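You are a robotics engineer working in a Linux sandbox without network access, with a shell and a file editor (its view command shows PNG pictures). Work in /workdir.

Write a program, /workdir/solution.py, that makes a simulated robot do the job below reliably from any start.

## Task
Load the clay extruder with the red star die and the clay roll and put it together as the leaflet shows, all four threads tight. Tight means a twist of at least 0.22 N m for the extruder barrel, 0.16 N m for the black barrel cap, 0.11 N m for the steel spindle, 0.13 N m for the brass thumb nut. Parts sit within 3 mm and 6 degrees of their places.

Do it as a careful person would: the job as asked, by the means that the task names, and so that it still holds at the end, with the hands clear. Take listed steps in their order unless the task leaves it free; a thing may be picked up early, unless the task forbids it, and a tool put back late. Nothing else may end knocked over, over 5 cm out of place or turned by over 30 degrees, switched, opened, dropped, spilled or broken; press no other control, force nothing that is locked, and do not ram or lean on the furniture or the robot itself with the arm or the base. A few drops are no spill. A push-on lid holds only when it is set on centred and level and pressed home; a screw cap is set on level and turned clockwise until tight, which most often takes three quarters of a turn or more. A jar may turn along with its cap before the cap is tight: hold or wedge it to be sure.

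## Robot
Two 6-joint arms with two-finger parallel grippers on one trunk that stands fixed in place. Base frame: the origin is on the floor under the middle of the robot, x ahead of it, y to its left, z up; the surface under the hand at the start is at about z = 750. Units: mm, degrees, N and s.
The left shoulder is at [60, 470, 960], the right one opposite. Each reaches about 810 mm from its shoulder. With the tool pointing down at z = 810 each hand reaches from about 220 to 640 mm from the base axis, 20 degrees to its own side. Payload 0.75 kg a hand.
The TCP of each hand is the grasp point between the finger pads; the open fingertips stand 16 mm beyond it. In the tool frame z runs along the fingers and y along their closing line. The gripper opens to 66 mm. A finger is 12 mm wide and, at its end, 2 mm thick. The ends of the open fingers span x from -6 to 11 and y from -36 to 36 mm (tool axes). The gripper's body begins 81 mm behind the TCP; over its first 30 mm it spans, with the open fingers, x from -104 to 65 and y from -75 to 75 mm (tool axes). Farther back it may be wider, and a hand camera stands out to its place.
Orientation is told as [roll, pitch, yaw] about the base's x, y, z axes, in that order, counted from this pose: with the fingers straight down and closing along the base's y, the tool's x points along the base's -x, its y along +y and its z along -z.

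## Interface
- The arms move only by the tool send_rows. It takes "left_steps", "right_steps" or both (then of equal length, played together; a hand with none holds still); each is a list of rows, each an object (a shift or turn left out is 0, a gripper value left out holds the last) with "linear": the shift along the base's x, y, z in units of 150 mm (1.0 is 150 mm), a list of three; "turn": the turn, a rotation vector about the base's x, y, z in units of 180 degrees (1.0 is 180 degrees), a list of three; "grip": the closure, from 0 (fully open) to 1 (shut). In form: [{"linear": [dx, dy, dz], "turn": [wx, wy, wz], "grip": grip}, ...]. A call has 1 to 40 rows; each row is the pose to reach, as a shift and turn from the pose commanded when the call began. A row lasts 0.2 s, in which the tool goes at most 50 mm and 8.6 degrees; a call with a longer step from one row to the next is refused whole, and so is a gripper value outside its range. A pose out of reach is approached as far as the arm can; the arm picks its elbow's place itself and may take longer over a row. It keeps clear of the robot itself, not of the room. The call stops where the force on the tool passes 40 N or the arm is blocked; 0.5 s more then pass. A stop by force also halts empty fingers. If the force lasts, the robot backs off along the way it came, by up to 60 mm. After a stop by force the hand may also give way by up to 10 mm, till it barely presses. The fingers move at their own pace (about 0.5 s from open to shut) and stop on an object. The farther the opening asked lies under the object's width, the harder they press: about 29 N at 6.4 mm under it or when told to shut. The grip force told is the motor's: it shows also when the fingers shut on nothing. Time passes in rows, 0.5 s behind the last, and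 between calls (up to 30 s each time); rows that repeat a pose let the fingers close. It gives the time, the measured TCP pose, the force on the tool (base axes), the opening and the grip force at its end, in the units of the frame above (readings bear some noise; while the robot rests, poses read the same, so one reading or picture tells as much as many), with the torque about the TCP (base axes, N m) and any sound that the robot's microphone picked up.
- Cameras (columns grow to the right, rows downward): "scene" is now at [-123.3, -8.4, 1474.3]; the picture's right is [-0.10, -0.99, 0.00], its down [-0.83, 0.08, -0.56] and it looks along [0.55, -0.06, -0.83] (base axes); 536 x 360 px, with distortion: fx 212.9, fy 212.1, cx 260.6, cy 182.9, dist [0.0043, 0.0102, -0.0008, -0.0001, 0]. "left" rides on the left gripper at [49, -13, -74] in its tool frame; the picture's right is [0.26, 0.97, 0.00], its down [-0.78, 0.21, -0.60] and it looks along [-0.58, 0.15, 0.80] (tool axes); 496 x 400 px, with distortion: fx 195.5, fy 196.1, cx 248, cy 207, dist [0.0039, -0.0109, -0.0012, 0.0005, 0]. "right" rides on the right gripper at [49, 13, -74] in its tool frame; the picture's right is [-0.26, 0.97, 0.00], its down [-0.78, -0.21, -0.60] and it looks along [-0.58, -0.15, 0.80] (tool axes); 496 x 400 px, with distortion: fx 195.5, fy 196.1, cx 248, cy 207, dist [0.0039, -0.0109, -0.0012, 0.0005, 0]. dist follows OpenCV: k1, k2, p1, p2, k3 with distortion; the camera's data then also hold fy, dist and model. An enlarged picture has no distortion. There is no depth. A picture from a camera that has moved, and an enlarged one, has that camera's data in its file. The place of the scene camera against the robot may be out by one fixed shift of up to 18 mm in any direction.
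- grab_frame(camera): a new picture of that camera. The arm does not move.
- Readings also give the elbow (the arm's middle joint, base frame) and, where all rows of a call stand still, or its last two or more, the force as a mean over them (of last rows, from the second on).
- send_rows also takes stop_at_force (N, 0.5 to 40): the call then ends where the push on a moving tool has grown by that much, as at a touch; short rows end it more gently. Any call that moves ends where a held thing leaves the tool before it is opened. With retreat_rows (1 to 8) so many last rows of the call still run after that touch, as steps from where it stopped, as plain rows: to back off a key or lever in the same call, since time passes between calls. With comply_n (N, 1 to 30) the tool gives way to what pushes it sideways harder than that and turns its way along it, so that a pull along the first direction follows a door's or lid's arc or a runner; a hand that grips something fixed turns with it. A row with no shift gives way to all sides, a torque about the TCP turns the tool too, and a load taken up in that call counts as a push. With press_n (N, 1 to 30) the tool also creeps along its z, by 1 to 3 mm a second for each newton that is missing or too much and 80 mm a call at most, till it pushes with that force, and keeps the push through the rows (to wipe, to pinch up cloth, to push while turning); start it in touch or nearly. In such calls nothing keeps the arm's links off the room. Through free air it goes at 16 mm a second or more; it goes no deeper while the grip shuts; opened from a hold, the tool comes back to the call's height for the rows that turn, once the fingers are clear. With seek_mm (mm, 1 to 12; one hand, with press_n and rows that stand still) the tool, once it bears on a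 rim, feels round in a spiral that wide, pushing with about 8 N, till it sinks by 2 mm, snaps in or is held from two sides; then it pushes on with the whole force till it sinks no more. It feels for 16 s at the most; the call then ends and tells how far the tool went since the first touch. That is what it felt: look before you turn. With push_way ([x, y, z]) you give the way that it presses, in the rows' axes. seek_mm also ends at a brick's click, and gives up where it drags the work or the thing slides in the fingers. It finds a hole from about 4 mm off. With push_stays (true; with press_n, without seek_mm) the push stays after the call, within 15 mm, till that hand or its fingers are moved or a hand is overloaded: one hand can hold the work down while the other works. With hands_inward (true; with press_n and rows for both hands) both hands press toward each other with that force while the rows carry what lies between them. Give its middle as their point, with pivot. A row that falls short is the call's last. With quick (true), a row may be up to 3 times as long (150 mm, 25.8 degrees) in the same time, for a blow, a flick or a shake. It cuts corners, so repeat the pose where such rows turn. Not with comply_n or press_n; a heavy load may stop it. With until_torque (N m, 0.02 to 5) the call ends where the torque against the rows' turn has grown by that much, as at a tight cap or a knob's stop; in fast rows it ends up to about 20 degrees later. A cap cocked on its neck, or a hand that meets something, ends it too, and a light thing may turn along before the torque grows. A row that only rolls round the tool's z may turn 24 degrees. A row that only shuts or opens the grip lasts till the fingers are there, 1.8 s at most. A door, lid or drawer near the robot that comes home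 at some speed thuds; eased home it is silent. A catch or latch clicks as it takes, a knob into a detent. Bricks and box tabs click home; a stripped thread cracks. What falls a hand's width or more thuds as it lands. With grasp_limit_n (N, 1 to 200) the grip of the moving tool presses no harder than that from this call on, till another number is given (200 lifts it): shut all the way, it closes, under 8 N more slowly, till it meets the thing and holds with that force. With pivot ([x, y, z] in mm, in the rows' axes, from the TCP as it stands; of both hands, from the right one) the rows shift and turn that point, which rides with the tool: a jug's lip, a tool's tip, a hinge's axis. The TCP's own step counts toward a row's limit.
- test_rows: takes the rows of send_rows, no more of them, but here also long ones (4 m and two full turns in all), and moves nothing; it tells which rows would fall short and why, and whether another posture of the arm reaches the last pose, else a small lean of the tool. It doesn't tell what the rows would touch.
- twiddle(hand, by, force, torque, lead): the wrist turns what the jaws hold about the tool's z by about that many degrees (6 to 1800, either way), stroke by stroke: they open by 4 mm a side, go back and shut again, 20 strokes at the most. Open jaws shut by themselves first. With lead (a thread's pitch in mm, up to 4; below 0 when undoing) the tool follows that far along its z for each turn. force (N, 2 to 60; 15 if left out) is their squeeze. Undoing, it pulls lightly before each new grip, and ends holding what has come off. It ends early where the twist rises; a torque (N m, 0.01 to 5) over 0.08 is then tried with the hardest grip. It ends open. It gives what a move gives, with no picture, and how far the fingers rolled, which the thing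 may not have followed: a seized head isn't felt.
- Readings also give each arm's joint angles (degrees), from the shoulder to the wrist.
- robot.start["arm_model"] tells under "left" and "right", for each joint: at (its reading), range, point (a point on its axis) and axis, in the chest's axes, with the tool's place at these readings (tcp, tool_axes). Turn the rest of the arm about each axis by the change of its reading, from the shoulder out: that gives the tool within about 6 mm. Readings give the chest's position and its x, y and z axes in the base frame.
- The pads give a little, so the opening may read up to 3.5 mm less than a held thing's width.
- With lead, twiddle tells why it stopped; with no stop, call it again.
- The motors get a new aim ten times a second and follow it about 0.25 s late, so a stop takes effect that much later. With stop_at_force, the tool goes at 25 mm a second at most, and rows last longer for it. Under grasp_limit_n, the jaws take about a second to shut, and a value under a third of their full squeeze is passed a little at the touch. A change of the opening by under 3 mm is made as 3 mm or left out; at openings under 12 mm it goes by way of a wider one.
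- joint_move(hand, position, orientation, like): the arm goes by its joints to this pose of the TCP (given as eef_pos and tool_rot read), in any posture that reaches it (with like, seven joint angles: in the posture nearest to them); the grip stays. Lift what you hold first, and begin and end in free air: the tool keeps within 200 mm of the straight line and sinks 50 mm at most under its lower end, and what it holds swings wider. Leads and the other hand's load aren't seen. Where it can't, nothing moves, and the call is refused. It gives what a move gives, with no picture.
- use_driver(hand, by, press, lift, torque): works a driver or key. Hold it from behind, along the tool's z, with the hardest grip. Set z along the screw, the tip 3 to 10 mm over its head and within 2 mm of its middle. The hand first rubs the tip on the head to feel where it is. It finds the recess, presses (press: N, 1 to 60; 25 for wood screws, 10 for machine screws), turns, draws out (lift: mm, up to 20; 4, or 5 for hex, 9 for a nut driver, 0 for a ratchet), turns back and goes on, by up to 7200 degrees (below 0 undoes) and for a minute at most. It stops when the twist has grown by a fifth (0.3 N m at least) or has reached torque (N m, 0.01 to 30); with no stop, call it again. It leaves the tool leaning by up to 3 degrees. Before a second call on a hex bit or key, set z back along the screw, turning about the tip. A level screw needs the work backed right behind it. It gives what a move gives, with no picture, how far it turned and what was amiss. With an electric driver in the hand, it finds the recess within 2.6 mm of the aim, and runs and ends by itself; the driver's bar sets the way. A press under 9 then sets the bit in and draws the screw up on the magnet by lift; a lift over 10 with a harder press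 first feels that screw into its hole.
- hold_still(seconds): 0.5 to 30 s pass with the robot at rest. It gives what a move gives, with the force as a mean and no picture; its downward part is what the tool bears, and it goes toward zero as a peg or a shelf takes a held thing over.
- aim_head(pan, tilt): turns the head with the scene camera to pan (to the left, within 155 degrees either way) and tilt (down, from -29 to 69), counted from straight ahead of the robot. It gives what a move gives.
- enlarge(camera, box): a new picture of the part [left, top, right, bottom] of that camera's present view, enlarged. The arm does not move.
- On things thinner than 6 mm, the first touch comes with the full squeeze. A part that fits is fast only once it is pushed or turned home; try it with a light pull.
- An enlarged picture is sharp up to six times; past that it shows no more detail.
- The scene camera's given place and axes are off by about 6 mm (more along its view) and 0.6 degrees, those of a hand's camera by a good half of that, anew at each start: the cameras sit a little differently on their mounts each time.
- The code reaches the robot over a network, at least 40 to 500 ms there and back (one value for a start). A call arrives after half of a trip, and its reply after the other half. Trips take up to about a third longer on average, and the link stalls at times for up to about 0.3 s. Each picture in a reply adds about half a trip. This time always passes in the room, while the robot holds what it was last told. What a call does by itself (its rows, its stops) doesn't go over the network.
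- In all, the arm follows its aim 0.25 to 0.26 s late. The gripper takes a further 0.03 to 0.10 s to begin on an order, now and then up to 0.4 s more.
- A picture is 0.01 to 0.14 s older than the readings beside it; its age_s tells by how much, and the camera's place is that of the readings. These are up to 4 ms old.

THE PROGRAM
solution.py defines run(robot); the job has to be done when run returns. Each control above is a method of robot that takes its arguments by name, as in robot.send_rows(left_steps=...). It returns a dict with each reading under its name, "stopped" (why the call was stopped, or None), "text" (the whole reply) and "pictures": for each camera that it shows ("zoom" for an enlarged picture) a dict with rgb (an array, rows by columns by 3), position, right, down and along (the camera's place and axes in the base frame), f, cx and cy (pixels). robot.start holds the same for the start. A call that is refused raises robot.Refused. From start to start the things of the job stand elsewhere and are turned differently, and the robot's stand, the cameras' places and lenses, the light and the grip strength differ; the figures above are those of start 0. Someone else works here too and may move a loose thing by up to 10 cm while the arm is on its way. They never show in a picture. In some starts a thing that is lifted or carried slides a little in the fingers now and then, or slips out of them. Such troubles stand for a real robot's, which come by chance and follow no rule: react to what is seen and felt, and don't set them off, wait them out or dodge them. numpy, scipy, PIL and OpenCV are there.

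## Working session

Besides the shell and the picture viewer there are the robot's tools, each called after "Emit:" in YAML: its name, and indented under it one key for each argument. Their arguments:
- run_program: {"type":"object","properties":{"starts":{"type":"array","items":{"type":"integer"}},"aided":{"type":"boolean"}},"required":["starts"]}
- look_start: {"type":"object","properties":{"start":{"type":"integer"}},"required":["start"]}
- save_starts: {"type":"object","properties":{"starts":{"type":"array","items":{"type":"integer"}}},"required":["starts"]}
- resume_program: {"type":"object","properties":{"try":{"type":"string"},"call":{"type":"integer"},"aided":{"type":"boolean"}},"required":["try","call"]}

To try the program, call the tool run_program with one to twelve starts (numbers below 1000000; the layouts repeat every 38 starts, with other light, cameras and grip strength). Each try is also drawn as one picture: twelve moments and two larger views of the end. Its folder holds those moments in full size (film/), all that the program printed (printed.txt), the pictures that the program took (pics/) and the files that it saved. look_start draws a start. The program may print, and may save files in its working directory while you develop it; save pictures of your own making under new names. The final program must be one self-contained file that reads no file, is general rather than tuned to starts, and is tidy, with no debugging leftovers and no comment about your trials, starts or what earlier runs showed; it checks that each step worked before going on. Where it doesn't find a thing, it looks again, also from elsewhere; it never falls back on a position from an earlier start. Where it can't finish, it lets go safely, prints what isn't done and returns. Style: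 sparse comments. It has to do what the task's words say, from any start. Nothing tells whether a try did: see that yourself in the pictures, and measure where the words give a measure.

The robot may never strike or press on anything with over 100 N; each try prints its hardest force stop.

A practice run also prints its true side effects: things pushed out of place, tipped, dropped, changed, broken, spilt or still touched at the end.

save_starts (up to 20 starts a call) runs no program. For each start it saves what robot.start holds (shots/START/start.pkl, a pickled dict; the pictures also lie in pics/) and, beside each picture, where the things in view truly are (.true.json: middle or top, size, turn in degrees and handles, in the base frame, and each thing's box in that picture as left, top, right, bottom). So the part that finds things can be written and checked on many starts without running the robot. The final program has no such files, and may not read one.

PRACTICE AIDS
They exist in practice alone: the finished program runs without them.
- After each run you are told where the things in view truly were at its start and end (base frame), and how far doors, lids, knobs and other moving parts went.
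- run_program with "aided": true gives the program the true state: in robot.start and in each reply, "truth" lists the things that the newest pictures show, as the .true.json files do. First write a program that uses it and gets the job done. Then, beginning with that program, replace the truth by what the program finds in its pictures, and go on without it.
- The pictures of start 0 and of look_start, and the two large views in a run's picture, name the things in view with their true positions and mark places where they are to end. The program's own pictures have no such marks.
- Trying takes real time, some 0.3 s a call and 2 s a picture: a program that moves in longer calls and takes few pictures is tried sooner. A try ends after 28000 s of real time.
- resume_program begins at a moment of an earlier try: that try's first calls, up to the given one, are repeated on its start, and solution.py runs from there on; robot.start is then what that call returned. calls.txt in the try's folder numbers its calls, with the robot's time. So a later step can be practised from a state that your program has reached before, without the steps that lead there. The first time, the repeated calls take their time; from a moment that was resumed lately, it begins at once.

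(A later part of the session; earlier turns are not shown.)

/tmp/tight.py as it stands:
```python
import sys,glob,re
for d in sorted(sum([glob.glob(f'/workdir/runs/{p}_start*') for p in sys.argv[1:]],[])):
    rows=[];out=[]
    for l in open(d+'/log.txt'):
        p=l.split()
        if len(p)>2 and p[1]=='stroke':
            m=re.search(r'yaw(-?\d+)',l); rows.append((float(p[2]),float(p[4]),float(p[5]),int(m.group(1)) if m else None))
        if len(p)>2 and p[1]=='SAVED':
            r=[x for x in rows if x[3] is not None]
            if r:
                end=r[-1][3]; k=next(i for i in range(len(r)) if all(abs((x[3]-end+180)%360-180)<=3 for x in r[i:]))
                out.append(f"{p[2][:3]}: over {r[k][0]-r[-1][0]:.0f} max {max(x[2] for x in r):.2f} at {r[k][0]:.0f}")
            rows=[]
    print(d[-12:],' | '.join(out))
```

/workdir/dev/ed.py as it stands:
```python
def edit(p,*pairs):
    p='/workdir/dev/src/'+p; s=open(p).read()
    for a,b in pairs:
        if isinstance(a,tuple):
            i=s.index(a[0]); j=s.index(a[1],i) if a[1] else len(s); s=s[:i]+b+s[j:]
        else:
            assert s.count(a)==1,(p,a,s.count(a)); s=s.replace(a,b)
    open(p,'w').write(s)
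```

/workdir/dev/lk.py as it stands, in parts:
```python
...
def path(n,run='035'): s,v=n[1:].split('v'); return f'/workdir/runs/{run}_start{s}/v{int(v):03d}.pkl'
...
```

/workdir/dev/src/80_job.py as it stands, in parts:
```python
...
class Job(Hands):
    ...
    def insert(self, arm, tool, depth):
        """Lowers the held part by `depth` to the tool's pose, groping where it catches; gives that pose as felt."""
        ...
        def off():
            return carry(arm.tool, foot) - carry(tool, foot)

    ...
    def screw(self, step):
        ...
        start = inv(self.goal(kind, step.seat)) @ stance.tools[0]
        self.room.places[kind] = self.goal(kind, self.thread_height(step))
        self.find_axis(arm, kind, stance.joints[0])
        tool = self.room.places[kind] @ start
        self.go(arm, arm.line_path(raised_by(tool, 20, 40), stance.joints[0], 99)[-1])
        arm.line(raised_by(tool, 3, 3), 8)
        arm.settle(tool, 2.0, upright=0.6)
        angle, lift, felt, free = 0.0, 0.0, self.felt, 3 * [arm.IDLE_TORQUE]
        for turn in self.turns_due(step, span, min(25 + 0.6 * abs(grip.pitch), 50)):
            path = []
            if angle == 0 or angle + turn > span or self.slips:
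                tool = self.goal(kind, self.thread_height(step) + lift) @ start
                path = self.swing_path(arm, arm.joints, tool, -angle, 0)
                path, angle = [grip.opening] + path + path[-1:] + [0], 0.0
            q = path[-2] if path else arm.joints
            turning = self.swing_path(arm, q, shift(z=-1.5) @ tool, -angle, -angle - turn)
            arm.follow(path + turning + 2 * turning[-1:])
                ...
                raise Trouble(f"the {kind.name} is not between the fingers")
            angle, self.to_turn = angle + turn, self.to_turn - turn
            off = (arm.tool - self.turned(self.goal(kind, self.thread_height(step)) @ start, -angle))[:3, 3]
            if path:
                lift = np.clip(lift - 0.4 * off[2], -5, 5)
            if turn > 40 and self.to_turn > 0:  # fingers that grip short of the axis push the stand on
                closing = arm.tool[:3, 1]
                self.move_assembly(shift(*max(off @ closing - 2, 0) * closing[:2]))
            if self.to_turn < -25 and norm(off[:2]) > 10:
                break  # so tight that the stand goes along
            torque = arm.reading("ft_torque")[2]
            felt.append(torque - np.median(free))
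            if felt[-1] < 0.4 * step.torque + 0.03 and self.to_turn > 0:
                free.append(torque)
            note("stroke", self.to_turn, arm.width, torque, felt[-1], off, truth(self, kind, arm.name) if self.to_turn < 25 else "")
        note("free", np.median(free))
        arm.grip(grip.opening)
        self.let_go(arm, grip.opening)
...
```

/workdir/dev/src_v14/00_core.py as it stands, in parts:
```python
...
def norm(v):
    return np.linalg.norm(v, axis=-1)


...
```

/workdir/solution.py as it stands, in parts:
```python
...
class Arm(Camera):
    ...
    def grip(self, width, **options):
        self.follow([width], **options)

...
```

```bash
cd /workdir/runs; python3 /tmp/tight.py 060; grep -E " strokes | stroke .*T\(|SAVED|free|look v[0-9]+ stand" 060_start139/log.txt | cut -c1-150 | head -80
```

```text
060_start134 bar: over 20 max 0.62 at -12 | cap: over 30 max 0.65 at -60 | spi: over 50 max 0.31 at 0 | nut: over 187 max 0.21 at -30
060_start135 bar: over 40 max 0.52 at -10 | cap: over 20 max 0.57 at -12 | spi: over 40 max 0.31 at -10 | nut: over 197 max 0.22 at -20
060_start136 bar: over 10 max 0.59 at -30 | cap: over 30 max 0.52 at -12 | spi: over 40 max 0.30 at -8 | nut: over 187 max 0.22 at -22
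060_start137 bar: over 50 max 0.52 at -10 | cap: over 20 max 0.59 at -10 | spi: over 30 max 0.28 at -20 | nut: over 207 max 0.26 at -20
060_start139 bar: over 50 max 0.49 at -22 | cap: over 0 max 0.89 at -27 | spi: over 40 max 0.36 at -12 | nut: over 50 max 0.25 at -70
060_start179 bar: over 20 max 0.65 at -20 | cap: over 10 max 0.47 at -32 | spi: over 50 max 0.31 at 0 | nut: over 0 max 0.21 at -170
060_start180 bar: over 20 max 0.67 at -20 | cap: over 20 max 0.75 at -10 | spi: over 50 max 0.33 at -23 | nut: over 180 max 0.30 at -30
060_start181 bar: over 20 max 0.76 at -20 | cap: over 10 max 0.94 at -20 | spi: over 20 max 0.39 at -10 | nut: over 147 max 0.34 at -50
060_start190 bar: over 20 max 0.59 at -10 | cap: over 20 max 0.57 at -10 | spi: over 40 max 0.41 at -3 | nut: over 187 max 0.20 at -22
060_start191 bar: over 40 max 0.64 at -17 | cap: over 10 max 0.71 at -20 | spi: over 40 max 0.37 at -10 | nut: over 157 max 0.22 at -60
060_start197 bar: over 10 max 0.70 at -60 | cap: over 20 max 0.78 at -10 | spi: over 40 max 0.38 at 0 | nut: over 177 max 0.29 at 0
060_start200 bar: over 50 max 0.64 at 0 | cap: over 30 max 0.67 at 0 | spi: over 40 max 0.27 at -8 | nut: over 177 max 0.24 at -20
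86|134 SAVED start
112|158 look v5 stand 0.83 [-0.   0.  -0.3] [-0.3 -0.5  0.1]
141|180 SAVED die
197|251 strokes left -40 4.77 90 [ 50.98  60.84  39.84 -37.82  60.32  69.67] [ 32.44  58.77  43.96  37.67  56.62 -67.99]
221|353 stroke 18.04 50.7 0.22 0.04 [0.48 0.46 0.03] T(0,0) z62-155 yaw-165 tilt0
223|355 stroke 8.04 50.7 0.14 -0.04 [ 0.64  1.   -0.36] T(0,0) z62-155 yaw-175 tilt0
225|357 stroke -1.96 50.7 0.17 -0.01 [ 0.67  1.2  -0.6 ] T(0,0) z62-155 yaw174 tilt0
227|359 stroke -11.96 50.7 0.15 -0.03 [ 1.22  1.04 -0.93] T(0,0) z62-155 yaw164 tilt0
229|361 stroke -21.96 51.1 0.14 -0.04 [ 0.99  0.13 -0.54] T(0,0) z62-155 yaw156 tilt0
231|363 stroke -31.96 50.7 0.5 0.32 [ 1.09 -0.07 -0.38] T(0,0) z62-155 yaw155 tilt0
233|364 stroke -41.96 51.1 0.67 0.49 [ 1.62 -2.11 -0.35] T(0,0) z62-155 yaw155 tilt0
235|366 stroke -51.96 51.1 0.5 0.32 [ 1.72 -0.11 -0.4 ] T(0,0) z62-155 yaw155 tilt0
237|372 stroke -61.96 51.1 0.67 0.49 [ 2.69  0.31 -1.51] T(0,0) z62-155 yaw155 tilt0
239|374 stroke -71.96 51.1 0.51 0.33 [-0.71  0.81 -2.19] T(0,0) z62-155 yaw154 tilt0
239|374 free 0.18
255|384 SAVED barrel
317|447 SAVED roll
379|511 SAVED piston
421|562 strokes left -40 5.27 70 [ 49.43  52.01  40.84 -31.13  60.12  53.47] [ 34.24  50.43  43.86  30.08  57.22 -51.02]
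446|669 stroke 22.89 46.4 0.23 0.05 [-1.91 -0.43 -1.11] T(0,0) z143-183 yaw-157 tilt0
448|671 stroke 12.89 46.4 0.3 0.12 [-1.97  0.39 -1.41] T(0,0) z143-183 yaw-167 tilt0
450|673 stroke 2.89 46.4 0.28 0.1 [-1.28  0.79 -1.42] T(0,0) z143-183 yaw-177 tilt0
452|674 stroke -7.11 46.4 0.34 0.16 [-1.05  0.88 -1.07] T(0,0) z143-183 yaw173 tilt0
454|676 stroke -17.11 46.4 0.6 0.42 [-0.01  0.13 -1.06] T(0,0) z143-183 yaw167 tilt0
456|678 stroke -27.11 46.4 1.07 0.89 [ 0.47 -0.12 -0.82] T(0,0) z143-183 yaw163 tilt0
456|678 free 0.18
471|686 SAVED cap
521|752 strokes left -90 5.59 90 [ 57.36  53.53  60.2   77.84 -64.38 -63.48] [ 26.3   52.02  63.25 -75.74 -62.46  61.22]
550|886 stroke 18.0 28.9 0.22 0.07 [-1.35 -0.01 -0.83] T(0,0) z165-236 yaw-89 tilt0
552|888 stroke 8.0 28.9 0.27 0.12 [-0.93  0.45 -0.42] T(0,0) z165-236 yaw-99 tilt0
554|890 stroke -2.0 28.9 0.3 0.15 [-0.55  0.62  0.09] T(0,0) z165-236 yaw-109 tilt0
556|892 stroke -12.0 28.9 0.17 0.02 [1.3  0.86 0.44] T(0,0) z165-236 yaw-119 tilt0
558|893 stroke -22.0 28.9 0.37 0.22 [0.71 1.35 0.24] T(0,0) z165-236 yaw-120 tilt0
560|895 stroke -32.0 28.9 0.5 0.36 [ 1.83  0.84 -0.12] T(0,0) z165-236 yaw-120 tilt0
562|897 stroke -42.0 29.2 0.45 0.3 [ 2.22  1.38 -0.47] T(0,0) z165-236 yaw-120 tilt0
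564|899 stroke -52.0 28.9 0.35 0.2 [ 2.57  2.66 -0.38] T(0,0) z165-236 yaw-120 tilt0
564|899 free 0.15
587|916 SAVED spindle
653|983 SAVED bar
700|1038 strokes left -52 5.51 70 [ 51.56  44.85  45.74 -42.77  56.2   59.52] [ 31.87  43.88  47.54  42.29  54.39 -58.59]
739|1243 stroke 20.0 25.7 0.1 -0.06 [-0.89  0.99 -1.28] T(0,0) z225-238 yaw115 tilt0
741|1245 stroke 10.0 25.7 0.17 0.01 [-0.5   0.95 -0.89] T(0,-1) z225-238 yaw105 tilt0
743|1247 stroke 0.0 25.7 0.15 -0.01 [-0.4   0.92 -0.36] T(0,0) z225-238 yaw95 tilt0
745|1252 stroke -10.0 25.7 0.2 0.04 [-2.28 -0.4  -0.35] T(0,0) z225-238 yaw85 tilt0
747|1254 stroke -20.0 25.7 0.28 0.12 [-1.96  0.38  0.13] T(0,0) z225-238 yaw76 tilt0
749|1256 stroke -30.0 25.4 0.31 0.15 [-0.98  0.47  0.16] T(0,-1) z225-238 yaw68 tilt0
751|1258 stroke -40.0 25.4 0.23 0.07 [ 0.1  -0.24  0.37] T(0,0) z225-238 yaw65 tilt0
753|1259 stroke -50.0 25.4 0.29 0.13 [-0.26  0.29  0.66] T(0,0) z225-238 yaw65 tilt0
755|1261 stroke -60.0 25.7 0.41 0.25 [-0.01 -0.07  1.12] T(0,0) z225-238 yaw62 tilt0
757|1263 stroke -70.0 25.7 0.41 0.25 [ 0.28 -0.33  1.45] T(0,0) z225-238 yaw61 tilt0
759|1269 stroke -120.0 25.4 0.35 0.19 [ 0.25 -0.86  2.01] T(0,0) z225-238 yaw58 tilt0
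760|1275 free 0.16
775|1282 SAVED nut
776|1282 look v81 stand 0.82 [ 0.   0.  -0.1] [ 0.   0.1 -0.2]
787|1298 look v83 stand 0.87 [ 0.1  0.2 -0.1] [-0.8 -0.2  0.1]
839|1356 look v88 stand 0.79 [-0.   0.  -0.2] [ 0.   0.2 -0.3]
840|1356 SAVED slide
```

```bash
cd /workdir/runs; sed -n '755,766p' 060_start139/calls.txt | cut -c1-260; ls 060_start139/pics | tail -60 | head -30; grep -B12 -A12 "not between" 060_start179/log.txt | cut -c1-160
```

```text
755 1275.9 s send_rows
756 1277.0 s send_rows
757 1278.1 s send_rows
758 1280.7 s send_rows
759 1282.5 s joint_move
760 1282.7 s enlarge
761 1282.9 s enlarge
762 1283.2 s enlarge
763 1283.4 s enlarge
764 1283.7 s enlarge
765 1284.0 s enlarge
766 1284.3 s enlarge
837_zoom.json
837_zoom.png
840_zoom.json
840_zoom.png
844_zoom.json
844_zoom.png
854_zoom.json
854_zoom.png
860_zoom.json
860_zoom.png
868_scene.json
868_scene.png
870_scene.json
870_scene.png
872_scene.json
872_scene.png
874_scene.json
874_scene.png
876_scene.json
876_scene.png
878_scene.json
878_scene.png
884_zoom.json
884_zoom.png
885_zoom.json
885_zoom.png
886_zoom.json
886_zoom.png
887_zoom.json
887_zoom.png
782|1265 stroke 20.0 25.5 0.14 -0.02 [-0.9   0.57  0.32] T(0,0) z225-238 yaw142 tilt0
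784|1266 stroke 10.0 25.5 0.21 0.05 [-0.4   0.53  0.41] T(0,0) z225-238 yaw132 tilt0
786|1271 stroke 0.0 25.6 0.16 0.0 [-1.91 -0.25  0.73] T(0,0) z225-238 yaw123 tilt0
788|1273 stroke -10.0 25.6 0.12 -0.04 [-2.12  0.09  0.86] T(0,0) z225-238 yaw113 tilt0
790|1275 stroke -20.0 25.6 0.01 -0.15 [-1.86  0.53  0.55] T(0,0) z225-238 yaw103 tilt0
792|1276 stroke -30.0 25.6 0.18 0.02 [-1.87  0.91  0.39] T(0,0) z225-238 yaw95 tilt0
794|1278 stroke -40.0 25.5 0.31 0.15 [-1.18  0.42  0.05] T(0,0) z225-238 yaw91 tilt0
796|1280 stroke -50.0 25.5 0.29 0.13 [-0.36 -0.45 -0.07] T(0,0) z225-238 yaw89 tilt0
798|1281 stroke -60.0 25.5 0.37 0.21 [-0.65 -0.65  0.23] T(0,0) z225-238 yaw89 tilt0
800|1286 stroke -70.0 25.5 0.36 0.2 [-1.63 -0.46  0.83] T(0,0) z225-238 yaw89 tilt0
802|1291 stroke -120.0 25.6 0.25 0.09 [-1.06 -0.05 -0.36] T(0,0) z225-238 yaw87 tilt0
804|1296 stroke -170.0 25.1 0.2 0.04 [ 3.33  8.15 -0.91] T(0,-1) z225-238 yaw79 tilt0
805|1302 TROUBLE the thumb nut is not between the fingers screw Trouble
survey sta0.56[5] die1.20 die1.17 sli0.99
818|1309 look v87 thumb nut 0.86 [-0.  0. -0.] [ 1.   1.7 -2.4]
818|1309 fallen? thumb nut 0.17 0.6
818|1309 strokes right -52 6.38 70 [ 32.88  49.31  37.39  41.82  59.96 -57.66] [ 52.22  46.17  43.3  -40.5   54.68  55.46]
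822|1320 look v88 thumb nut 0.82 [ 0. -0.  0.] [5.7 4.3 0.2]
825|1324    settle [ 1.34  4.37 -3.17] [ 0.28  0.    1.47  0.85 -2.2  -1.12] [ 0.26 -0.07  1.92  0.77 -2.55 -0.93] [-0.    0.   -0.02  0.01 -0.05  0.02]
825|1324 free 0.18
survey sta0.74 die1.18 die1.17 sli1.00
839|1332 look v90 thumb nut 0.97 [-0. -0. -0.] [ 2.1 -1.3 -1.7]
840|1332 inspect thumb nut 0.97 [-1.2  -2.17 -1.7 ] -0.0 T(0,0) z225-238 yaw81 tilt0
840|1332 SAVED nut
841|1332 look v91 stand 0.83 [ 0.  -0.  -2.4] [ 0.4 -1.3  0.1]
```

```bash
cd /workdir/dev; cat > /tmp/e5.py <<'E'
import sys; sys.path.insert(0,'/workdir/dev')
from ed import edit
edit('80_job.py',
("min(25 + 0.6 * abs(grip.pitch), 50)","min(25 + 0.4 * abs(grip.pitch), 42)"),
("norm(off[:2]) > 10:\n                break","norm(off[:2]) > (6 if self.slips else 10):\n                break"))
E
python3 /tmp/e5.py; python3 build.py --final; awk 'length>120' ../solution.py; cat src/00_core.py src/20_board.py
```

```text
"""Loads and assembles the clay extruder. Lengths are in mm, angles in degrees."""
import contextlib
import copy
import functools
import itertools

import cv2
import numpy as np
from scipy.ndimage import gaussian_filter1d
from scipy.optimize import least_squares
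from scipy.sparse.csgraph import dijkstra
from scipy.spatial import ConvexHull
from scipy.spatial.transform import Rotation

TABLE_Z, BOARD_Z = 750.0, 760.0
BOARD_HALF = np.array([160.0, 400.0])
UP = np.array([0.0, 0.0, 1.0])


class Trouble(Exception):
    """A step did not work."""


def retrying(action, arguments):
    """Calls the action with one argument after the other till it works."""
    for argument in arguments:
        try:
            return action(argument)
        except (Trouble, ValueError, LookupError, cv2.error) as trouble:
            note("TROUBLE", trouble)
            print(f"Setback: {trouble}.")
            last = trouble
    raise Trouble(last)


def first(pair):
    return pair[0]


# ---------------------------------------------------------------- geometry

def pose(at=(0, 0, 0), turn=(0, 0, 0)):
    T = np.eye(4)
    T[:3, :3] = cv2.Rodrigues(np.radians(np.array(turn, float)))[0]
    T[:3, 3] = at
    return T


def shift(x=0.0, y=0.0, z=0.0):
    return pose((x, y, z))


def spin(axis, angle):
    """Turn about the x (0), y (1) or z (2) axis; the angle may be an array."""
    a = np.radians(angle)
    T = np.zeros(np.shape(a) + (4, 4))
    i, j = (axis + 1) % 3, (axis + 2) % 3
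    T[..., 3, 3] = T[..., axis, axis] = 1
    T[..., i, i] = T[..., j, j] = np.cos(a)
    T[..., j, i] = np.sin(a)
    T[..., i, j] = -np.sin(a)
    return T


def inv(T):
    return np.linalg.inv(T)


def carry(T, points):
    return np.asarray(points, float) @ T[:3, :3].T + T[:3, 3]


def turn_between(A, B):
    return Rotation.from_matrix(B[:3, :3] @ A[:3, :3].T).as_rotvec(degrees=True)


def nudged(T, by=(0, 0, 0), turn=(0, 0, 0), about=None):
    """T turned about a point (its own origin by default) and shifted, in base axes."""
    about = T[:3, 3] if about is None else np.asarray(about, float)
    return pose(about + by, turn) @ pose(-about) @ T


def norm(v):
    return np.linalg.norm(v, axis=-1)


def unit(v):
    return v / np.maximum(norm(v), 1e-9)[..., None]


def wrap(angle, period=360.0):
    return (angle + period / 2) % period - period / 2


def angle_between(a, b):
    return np.degrees(np.arccos(np.clip(np.sum(unit(a) * unit(b), -1), -1, 1)))


def heading(v):
    return np.degrees(np.arctan2(v[1], v[0]))


# ---------------------------------------------------------------- arm kinematics

TOOL_DOWN = spin(1, 180.0)
UPPER, CRANK, FOREARM, HAND = 300.0, 60.0, 300.0, 199.6
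JOINT_LOW = np.array([-175.0, -104, 2, -175, -105, -175])
JOINT_HIGH = np.array([175.0, 70, 178, 175, 126, 175])


def shoulder(side):
    return np.array([60.0, 470.0 * side, 960.0])


def links(side, q):
    """Frames at the shoulder, elbow, wrist and TCP."""
    q = np.moveaxis(np.asarray(q, float), -1, 0)
    upper = pose(shoulder(side)) @ spin(2, -side * q[0]) @ spin(1, q[1])
    elbow = upper @ shift(CRANK, 0, UPPER) @ spin(1, q[2])
    wrist = elbow @ shift(z=FOREARM) @ spin(2, -side * q[3]) @ spin(1, q[4])
    return upper, elbow, wrist, wrist @ spin(2, -side * q[5]) @ shift(z=HAND)


def forward(side, q):
    return links(side, q)[3]


def inverse(side, T):
    """Both wrist postures for each pose, shape (..., 2, 6); NaN where out of reach."""
    d = T[..., :3, 3] - HAND * T[..., :3, 2] - shoulder(side)
    upper, crank = np.hypot(CRANK, UPPER), np.degrees(np.arctan2(CRANK, UPPER))
    cos = (norm(d) ** 2 - upper ** 2 - FOREARM ** 2) / (2 * upper * FOREARM)
    bend = np.arccos(np.clip(cos, -1, 1))
    swing = np.degrees(np.arctan2(d[..., 1], d[..., 0]))
    lean = np.degrees(np.arctan2(norm(d[..., :2]), d[..., 2])
                      - np.arctan2(FOREARM * np.sin(bend), upper + FOREARM * np.cos(bend)))
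    bend = np.degrees(bend)
    M = spin(1, -lean - bend) @ spin(2, -swing) @ T
    roll = np.degrees(np.arctan2(M[..., 1, 2], M[..., 0, 2]))
    pitch = np.degrees(np.arccos(np.clip(M[..., 2, 2], -1, 1)))
    twist = np.degrees(np.arctan2(M[..., 2, 1], -M[..., 2, 0]))
    q = np.stack([np.stack([-side * swing, lean - crank, bend + crank, wrap(-side * roll + flip),
                            sign * pitch, wrap(-side * twist + flip)], -1)
                  for sign, flip in ((1, 0), (-1, 180))], -2)
    return np.where((np.abs(cos) <= 1)[..., None, None], q, np.nan)


def nearest_posture(side, T, near):
    both = near + wrap(inverse(side, T) - near)
    return both[np.argmin(np.abs(both - near).sum(-1))]


def droop(side, q):
    """How far the joints give under the arm's own weight."""
    _, elbow, wrist, tool = links(side, q)
    out = unit((wrist[:3, 3] - shoulder(side)) * [1, 1, 0])
    e, w, t = ((T[:3, 3] - shoulder(side)) @ out for T in (elbow, wrist, tool @ shift(z=-120)))
    return np.array([0, 1.33 * (e + t) + 0.7 * w, 0.66 * (w - e) + 1.25 * (t - e), 0, 0, 0]) / 1000


# ---------------------------------------------------------------- the board as a map

WOOD_ON_GREY = np.array([1.27, 1.0, 0.71])


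def tones(rgb):
    """Log brightness of green, and the log ratios red/green and green/blue."""
    log = np.log(rgb.astype(np.float32) + 8)
    return log[..., 1], log[..., 0] - log[..., 1], log[..., 1] - log[..., 2]


def true_tones(rgb, wood):
    """Tones freed of the camera's colour cast, which shows in the colour that it gives the board."""
    (light, red, yellow), (_, wood_red, wood_yellow) = tones(rgb), tones(wood)
    return light, red - wood_red + 0.21, yellow - wood_yellow + 0.36


def woody(rgb, wood):
    light, red, yellow = true_tones(cv2.GaussianBlur(rgb, (0, 0), 0.8), wood)
    return ((light > 3.8) & (red > 0.07) & (red < 0.5) & (yellow > 0.12) & (yellow < 0.75)
            & (red < 1.1 * yellow + 0.05) & (red > 0.3 * yellow))


def erode(mask, size):
    return cv2.erode(mask.astype(np.uint8), np.ones((size, size), np.uint8)) > 0


def masked_blur(image, mask, sigma):
    mask = mask.astype(np.float32)
    return cv2.GaussianBlur(image * mask, (0, 0), sigma) / np.maximum(cv2.GaussianBlur(mask, (0, 0), sigma), 1e-3)


def grain(image, mask, sigma):
    """Band-passed texture of even contrast."""
    band = masked_blur(image, mask, sigma) - masked_blur(image, mask, 3 * sigma)
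    weight = cv2.blur(mask.astype(np.float32), (31, 31))
    power = cv2.blur(band * band * mask, (31, 31)) / np.maximum(weight, 1e-3)
    return band / (np.sqrt(np.maximum(power, 0)) + 0.003)


def plane_grid(half, step, z):
    x, y = np.meshgrid(np.arange(-half[0], half[0] + 1e-6, step), np.arange(-half[1], half[1] + 1e-6, step),
                       indexing="ij")
    return np.stack([x, y, np.full_like(x, z)], -1)


class Board:
    """Finds the board, fixes the scene camera by its edges and keeps a top view of its grain."""

    CELL = 1.25

    def __init__(self, head):
        self.frame = self.find(head.wide())
        self.tiles = self.tiles_of(head)
        self.fit_edges(head)
        local = plane_grid(BOARD_HALF + 50, self.CELL, 0.0)
        self.grid = carry(self.frame, local)
        self.top = np.zeros(local.shape, np.uint8)
        best = np.zeros(local.shape[:2])
        for tile in self.tiles:
            uv = tile.project(self.grid)
            better = tile.margin(uv) > best
            self.top[better], best[better] = tile.sample(uv)[better], tile.margin(uv)[better]
        inside = (np.abs(local[..., :2]) < BOARD_HALF).all(-1)
        self.wood = np.median(self.top[inside & (best > 0)], 0)
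        self.bare = erode(woody(self.top, self.wood) & inside, 3)

    def colour(self, view):
        """The colour of the wood in this picture."""
        uv, wood = view.project(self.grid[::4, ::4]), self.wood
        seen = view.sample(uv)
        bare = self.bare[::4, ::4] & (view.margin(uv) > 0) & (sum(tones(seen)[1:]) > 0.15) & (seen.max(2) > 60)
        for _ in range(2):
            if bare.sum() > 50:
                wood = np.median(seen[bare], 0)
                bare &= woody(seen, wood)
        return wood

    def tiles_of(self, camera, wide=False):
        """Enlarged pictures of the board, or of the table round it too."""
        corners = block_corners(-130, 130, -143, 143, 0, 0)
        spots = itertools.product((-95, 95, 285)[:2 + wide], (-330, -110, 110, 330, -550, 550)[:4 + 2 * wide])
        tiles = [camera.close_up(carry(self.frame, corners + [x, y, 0])) for x, y in spots]
        return [tile for tile in tiles if tile is not None]

    @staticmethod
    def find(view):
        grey, best = np.median(view.rgb, (0, 1)), (0.0, None)
        for yaw in np.arange(-20, 20.1, 1.0):
            frame = pose((480, 0, BOARD_Z), (0, 0, yaw))
            grid = carry(frame, plane_grid((380, 720), 4.0, 0.0))
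            uv = view.project(grid)
            wood = (woody(view.sample(uv), grey * WOOD_ON_GREY) & (view.margin(uv) > 0)).astype(np.float32)
            inner, outer = (cv2.blur(wood, size, borderType=cv2.BORDER_CONSTANT) for size in ((201, 81), (211, 91)))
            score = 2 * inner - outer * 211 * 91 / (201 * 81)
            if score.max() > best[0]:
                best = (score.max(), pose(grid[np.unravel_index(score.argmax(), score.shape)], (0, 0, yaw)))
        if best[0] < 0.45:
            raise Trouble("the board is not to be seen")
        return best[1]

    def fit_edges(self, head):
        along = np.linspace(-0.97, 0.97, 100)
        local, outward = [], []
        for axis, sign in itertools.product((0, 1), (-1, 1)):
            normal = sign * np.eye(3)[axis]
            local += [normal * BOARD_HALF[axis] + np.eye(3)[1 - axis] * BOARD_HALF[1 - axis] * t for t in along]
            outward += [normal] * len(along)
        points, outward = carry(self.frame, local), np.array(outward) @ self.frame[:3, :3].T
        for reach in (25.0, 6.0, 2.0):
            offsets = np.arange(-reach - 2, reach + 2, 0.2)
            found = []
            for tile in self.tiles:
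                uv = tile.project(points[:, None] + outward[:, None] * offsets[:, None])
                seen = (tile.margin(uv) > 2).all(1)
                if seen.any():
                    rgb = tile.sample(uv[seen], tile.rgb.astype(np.float32))
                    fall = -gaussian_filter1d(rgb[..., 0] - 0.5 * rgb[..., 2], 2.5, axis=1, order=1)
                    offset = offsets[fall[:, 6:-6].argmax(1) + 6]
                    found.append(np.c_[points[seen] + outward[seen] * offset[:, None], points[seen], outward[seen]])
            found = np.concatenate(found)
            eye = self.tiles[0].eye

            def misfit(x):
                rays = (found[:, :3] - eye) @ pose(turn=x[:3])[:3, :3].T
                hits = eye + x[3:] + rays * (BOARD_Z - eye[2] - x[5]) / rays[:, 2:]
                return np.r_[np.sum((hits - found[:, 3:6]) * found[:, 6:], 1), x * 0.002]

            fit = least_squares(misfit, np.zeros(6), loss="cauchy", f_scale=reach / 10)
            head.correction = nudged(head.correction, fit.x[3:], fit.x[:3], about=eye)
            for tile in self.tiles:
                tile.pose = head.camera_now()
        if np.median(np.abs(fit.fun)) > 0.6:
            raise Trouble("the board's edges do not fit")

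    def ground_steps(self, field, points, mask, eye, cell):
        """How the field's values at the ground points change as the camera turns and shifts."""
        slope = np.stack([g[mask] / cell for g in np.gradient(field)], 1) @ self.frame[:2, :2].T
        rays = points[mask] - eye
        slope = np.c_[slope, -np.sum(slope * rays[:, :2], 1) / rays[:, 2]]
        return np.c_[np.cross(rays, slope) * np.pi / 180, slope]

    def pull_by_colour(self, view):
        points = self.grid[::3, ::3]
        wanted = tones(cv2.GaussianBlur(self.top, (0, 0), 1.5)[::3, ::3])[1:]
        lit = erode(cv2.GaussianBlur(view.rgb, (0, 0), 1).max(2) > 75, 5).astype(np.uint8)
        for sigma in (8, 8, 6, 6, 4, 4, 3, 3, 2, 2, 2):
            uv = view.project(points)
            mask = (view.margin(uv) > 2) & (view.sample(uv, lit) > 0)
            mask &= norm(points - view.eye) < 3 * (view.eye[2] - BOARD_Z)
            if mask.sum() < 300:
                return
            J, r = [], []
            for seen, known in zip(tones(view.sample(uv))[1:], wanted):
                seen, known = masked_blur(seen, mask, sigma), masked_blur(known, mask, sigma)
                J.append(self.ground_steps((seen + known) / 2, points, mask, view.eye, 3 * self.CELL))
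                r.append((seen - known)[mask] - np.median((seen - known)[mask]))
            J, r = np.concatenate(J), np.concatenate(r)
            weighted = J / (1 + (r / 0.06) ** 2)[:, None]
            H = weighted.T @ J
            H += np.diag([0, 0, 0, 1, 1, 1]) * 0.3 * np.trace(H[3:, 3:]) + 1e-9 * np.eye(6)
            x = np.linalg.solve(H, weighted.T @ r)
            view.pose = nudged(view.pose, x[3:], x[:3])

    def locate(self, view, rough):
        """Where a hand camera is, by the board's grain: (pose, weight matrix), or None."""
        guess = view.pose
        if rough:
            self.pull_by_colour(view)
        light = np.log(view.rgb.astype(np.float32).sum(2) + 10)
        known_light = np.log(self.top.astype(np.float32).sum(2) + 10)
        wood = erode(woody(view.rgb, self.colour(view)), 5).astype(np.uint8)
        near = norm(self.grid - view.eye) < min(450, 3.5 * (view.eye[2] - BOARD_Z))
        match, H = 0.0, None
        if near.sum() > 4000:
            rows, columns = (slice(index.min(), index.max() + 1) for index in np.nonzero(near))
            points = self.grid[rows, columns]
            for sigma, rounds in ((2.2, 7 if rough else 3), (1.1, 6)):
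                uv = view.project(points)
                mask = (view.margin(uv) > 3) & (view.sample(uv, wood) > 0) & (self.bare & near)[rows, columns]
                core = erode(mask, 5)
                if core.sum() < 3000:
                    match = 0.0
                    break
                known = grain(known_light[rows, columns], mask, sigma)
                for _ in range(rounds):
                    seen = grain(view.sample(view.project(points), light), mask, sigma)
                    J = self.ground_steps((seen + known) / 2, points, core, view.eye, self.CELL)
                    r = (seen - known)[core]
                    weighted = J / (1 + (r / 0.6) ** 2)[:, None]
                    H = weighted.T @ J + 1e-6 * np.eye(6)
                    x = 1.5 * np.linalg.solve(H, weighted.T @ r)
                    view.pose = nudged(view.pose, x[3:], x[:3])
                match = np.corrcoef(seen[core], known[core])[0, 1]
        found, view.pose = view.pose, guess
        if not match > 0.6:
            return None
        spread = 12 * np.linalg.inv(H) + np.diag([0.04, 0.04, 0.04, 0.15, 0.15, 0.15]) ** 2
        return found, np.linalg.cholesky(np.linalg.inv(spread)).T
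```

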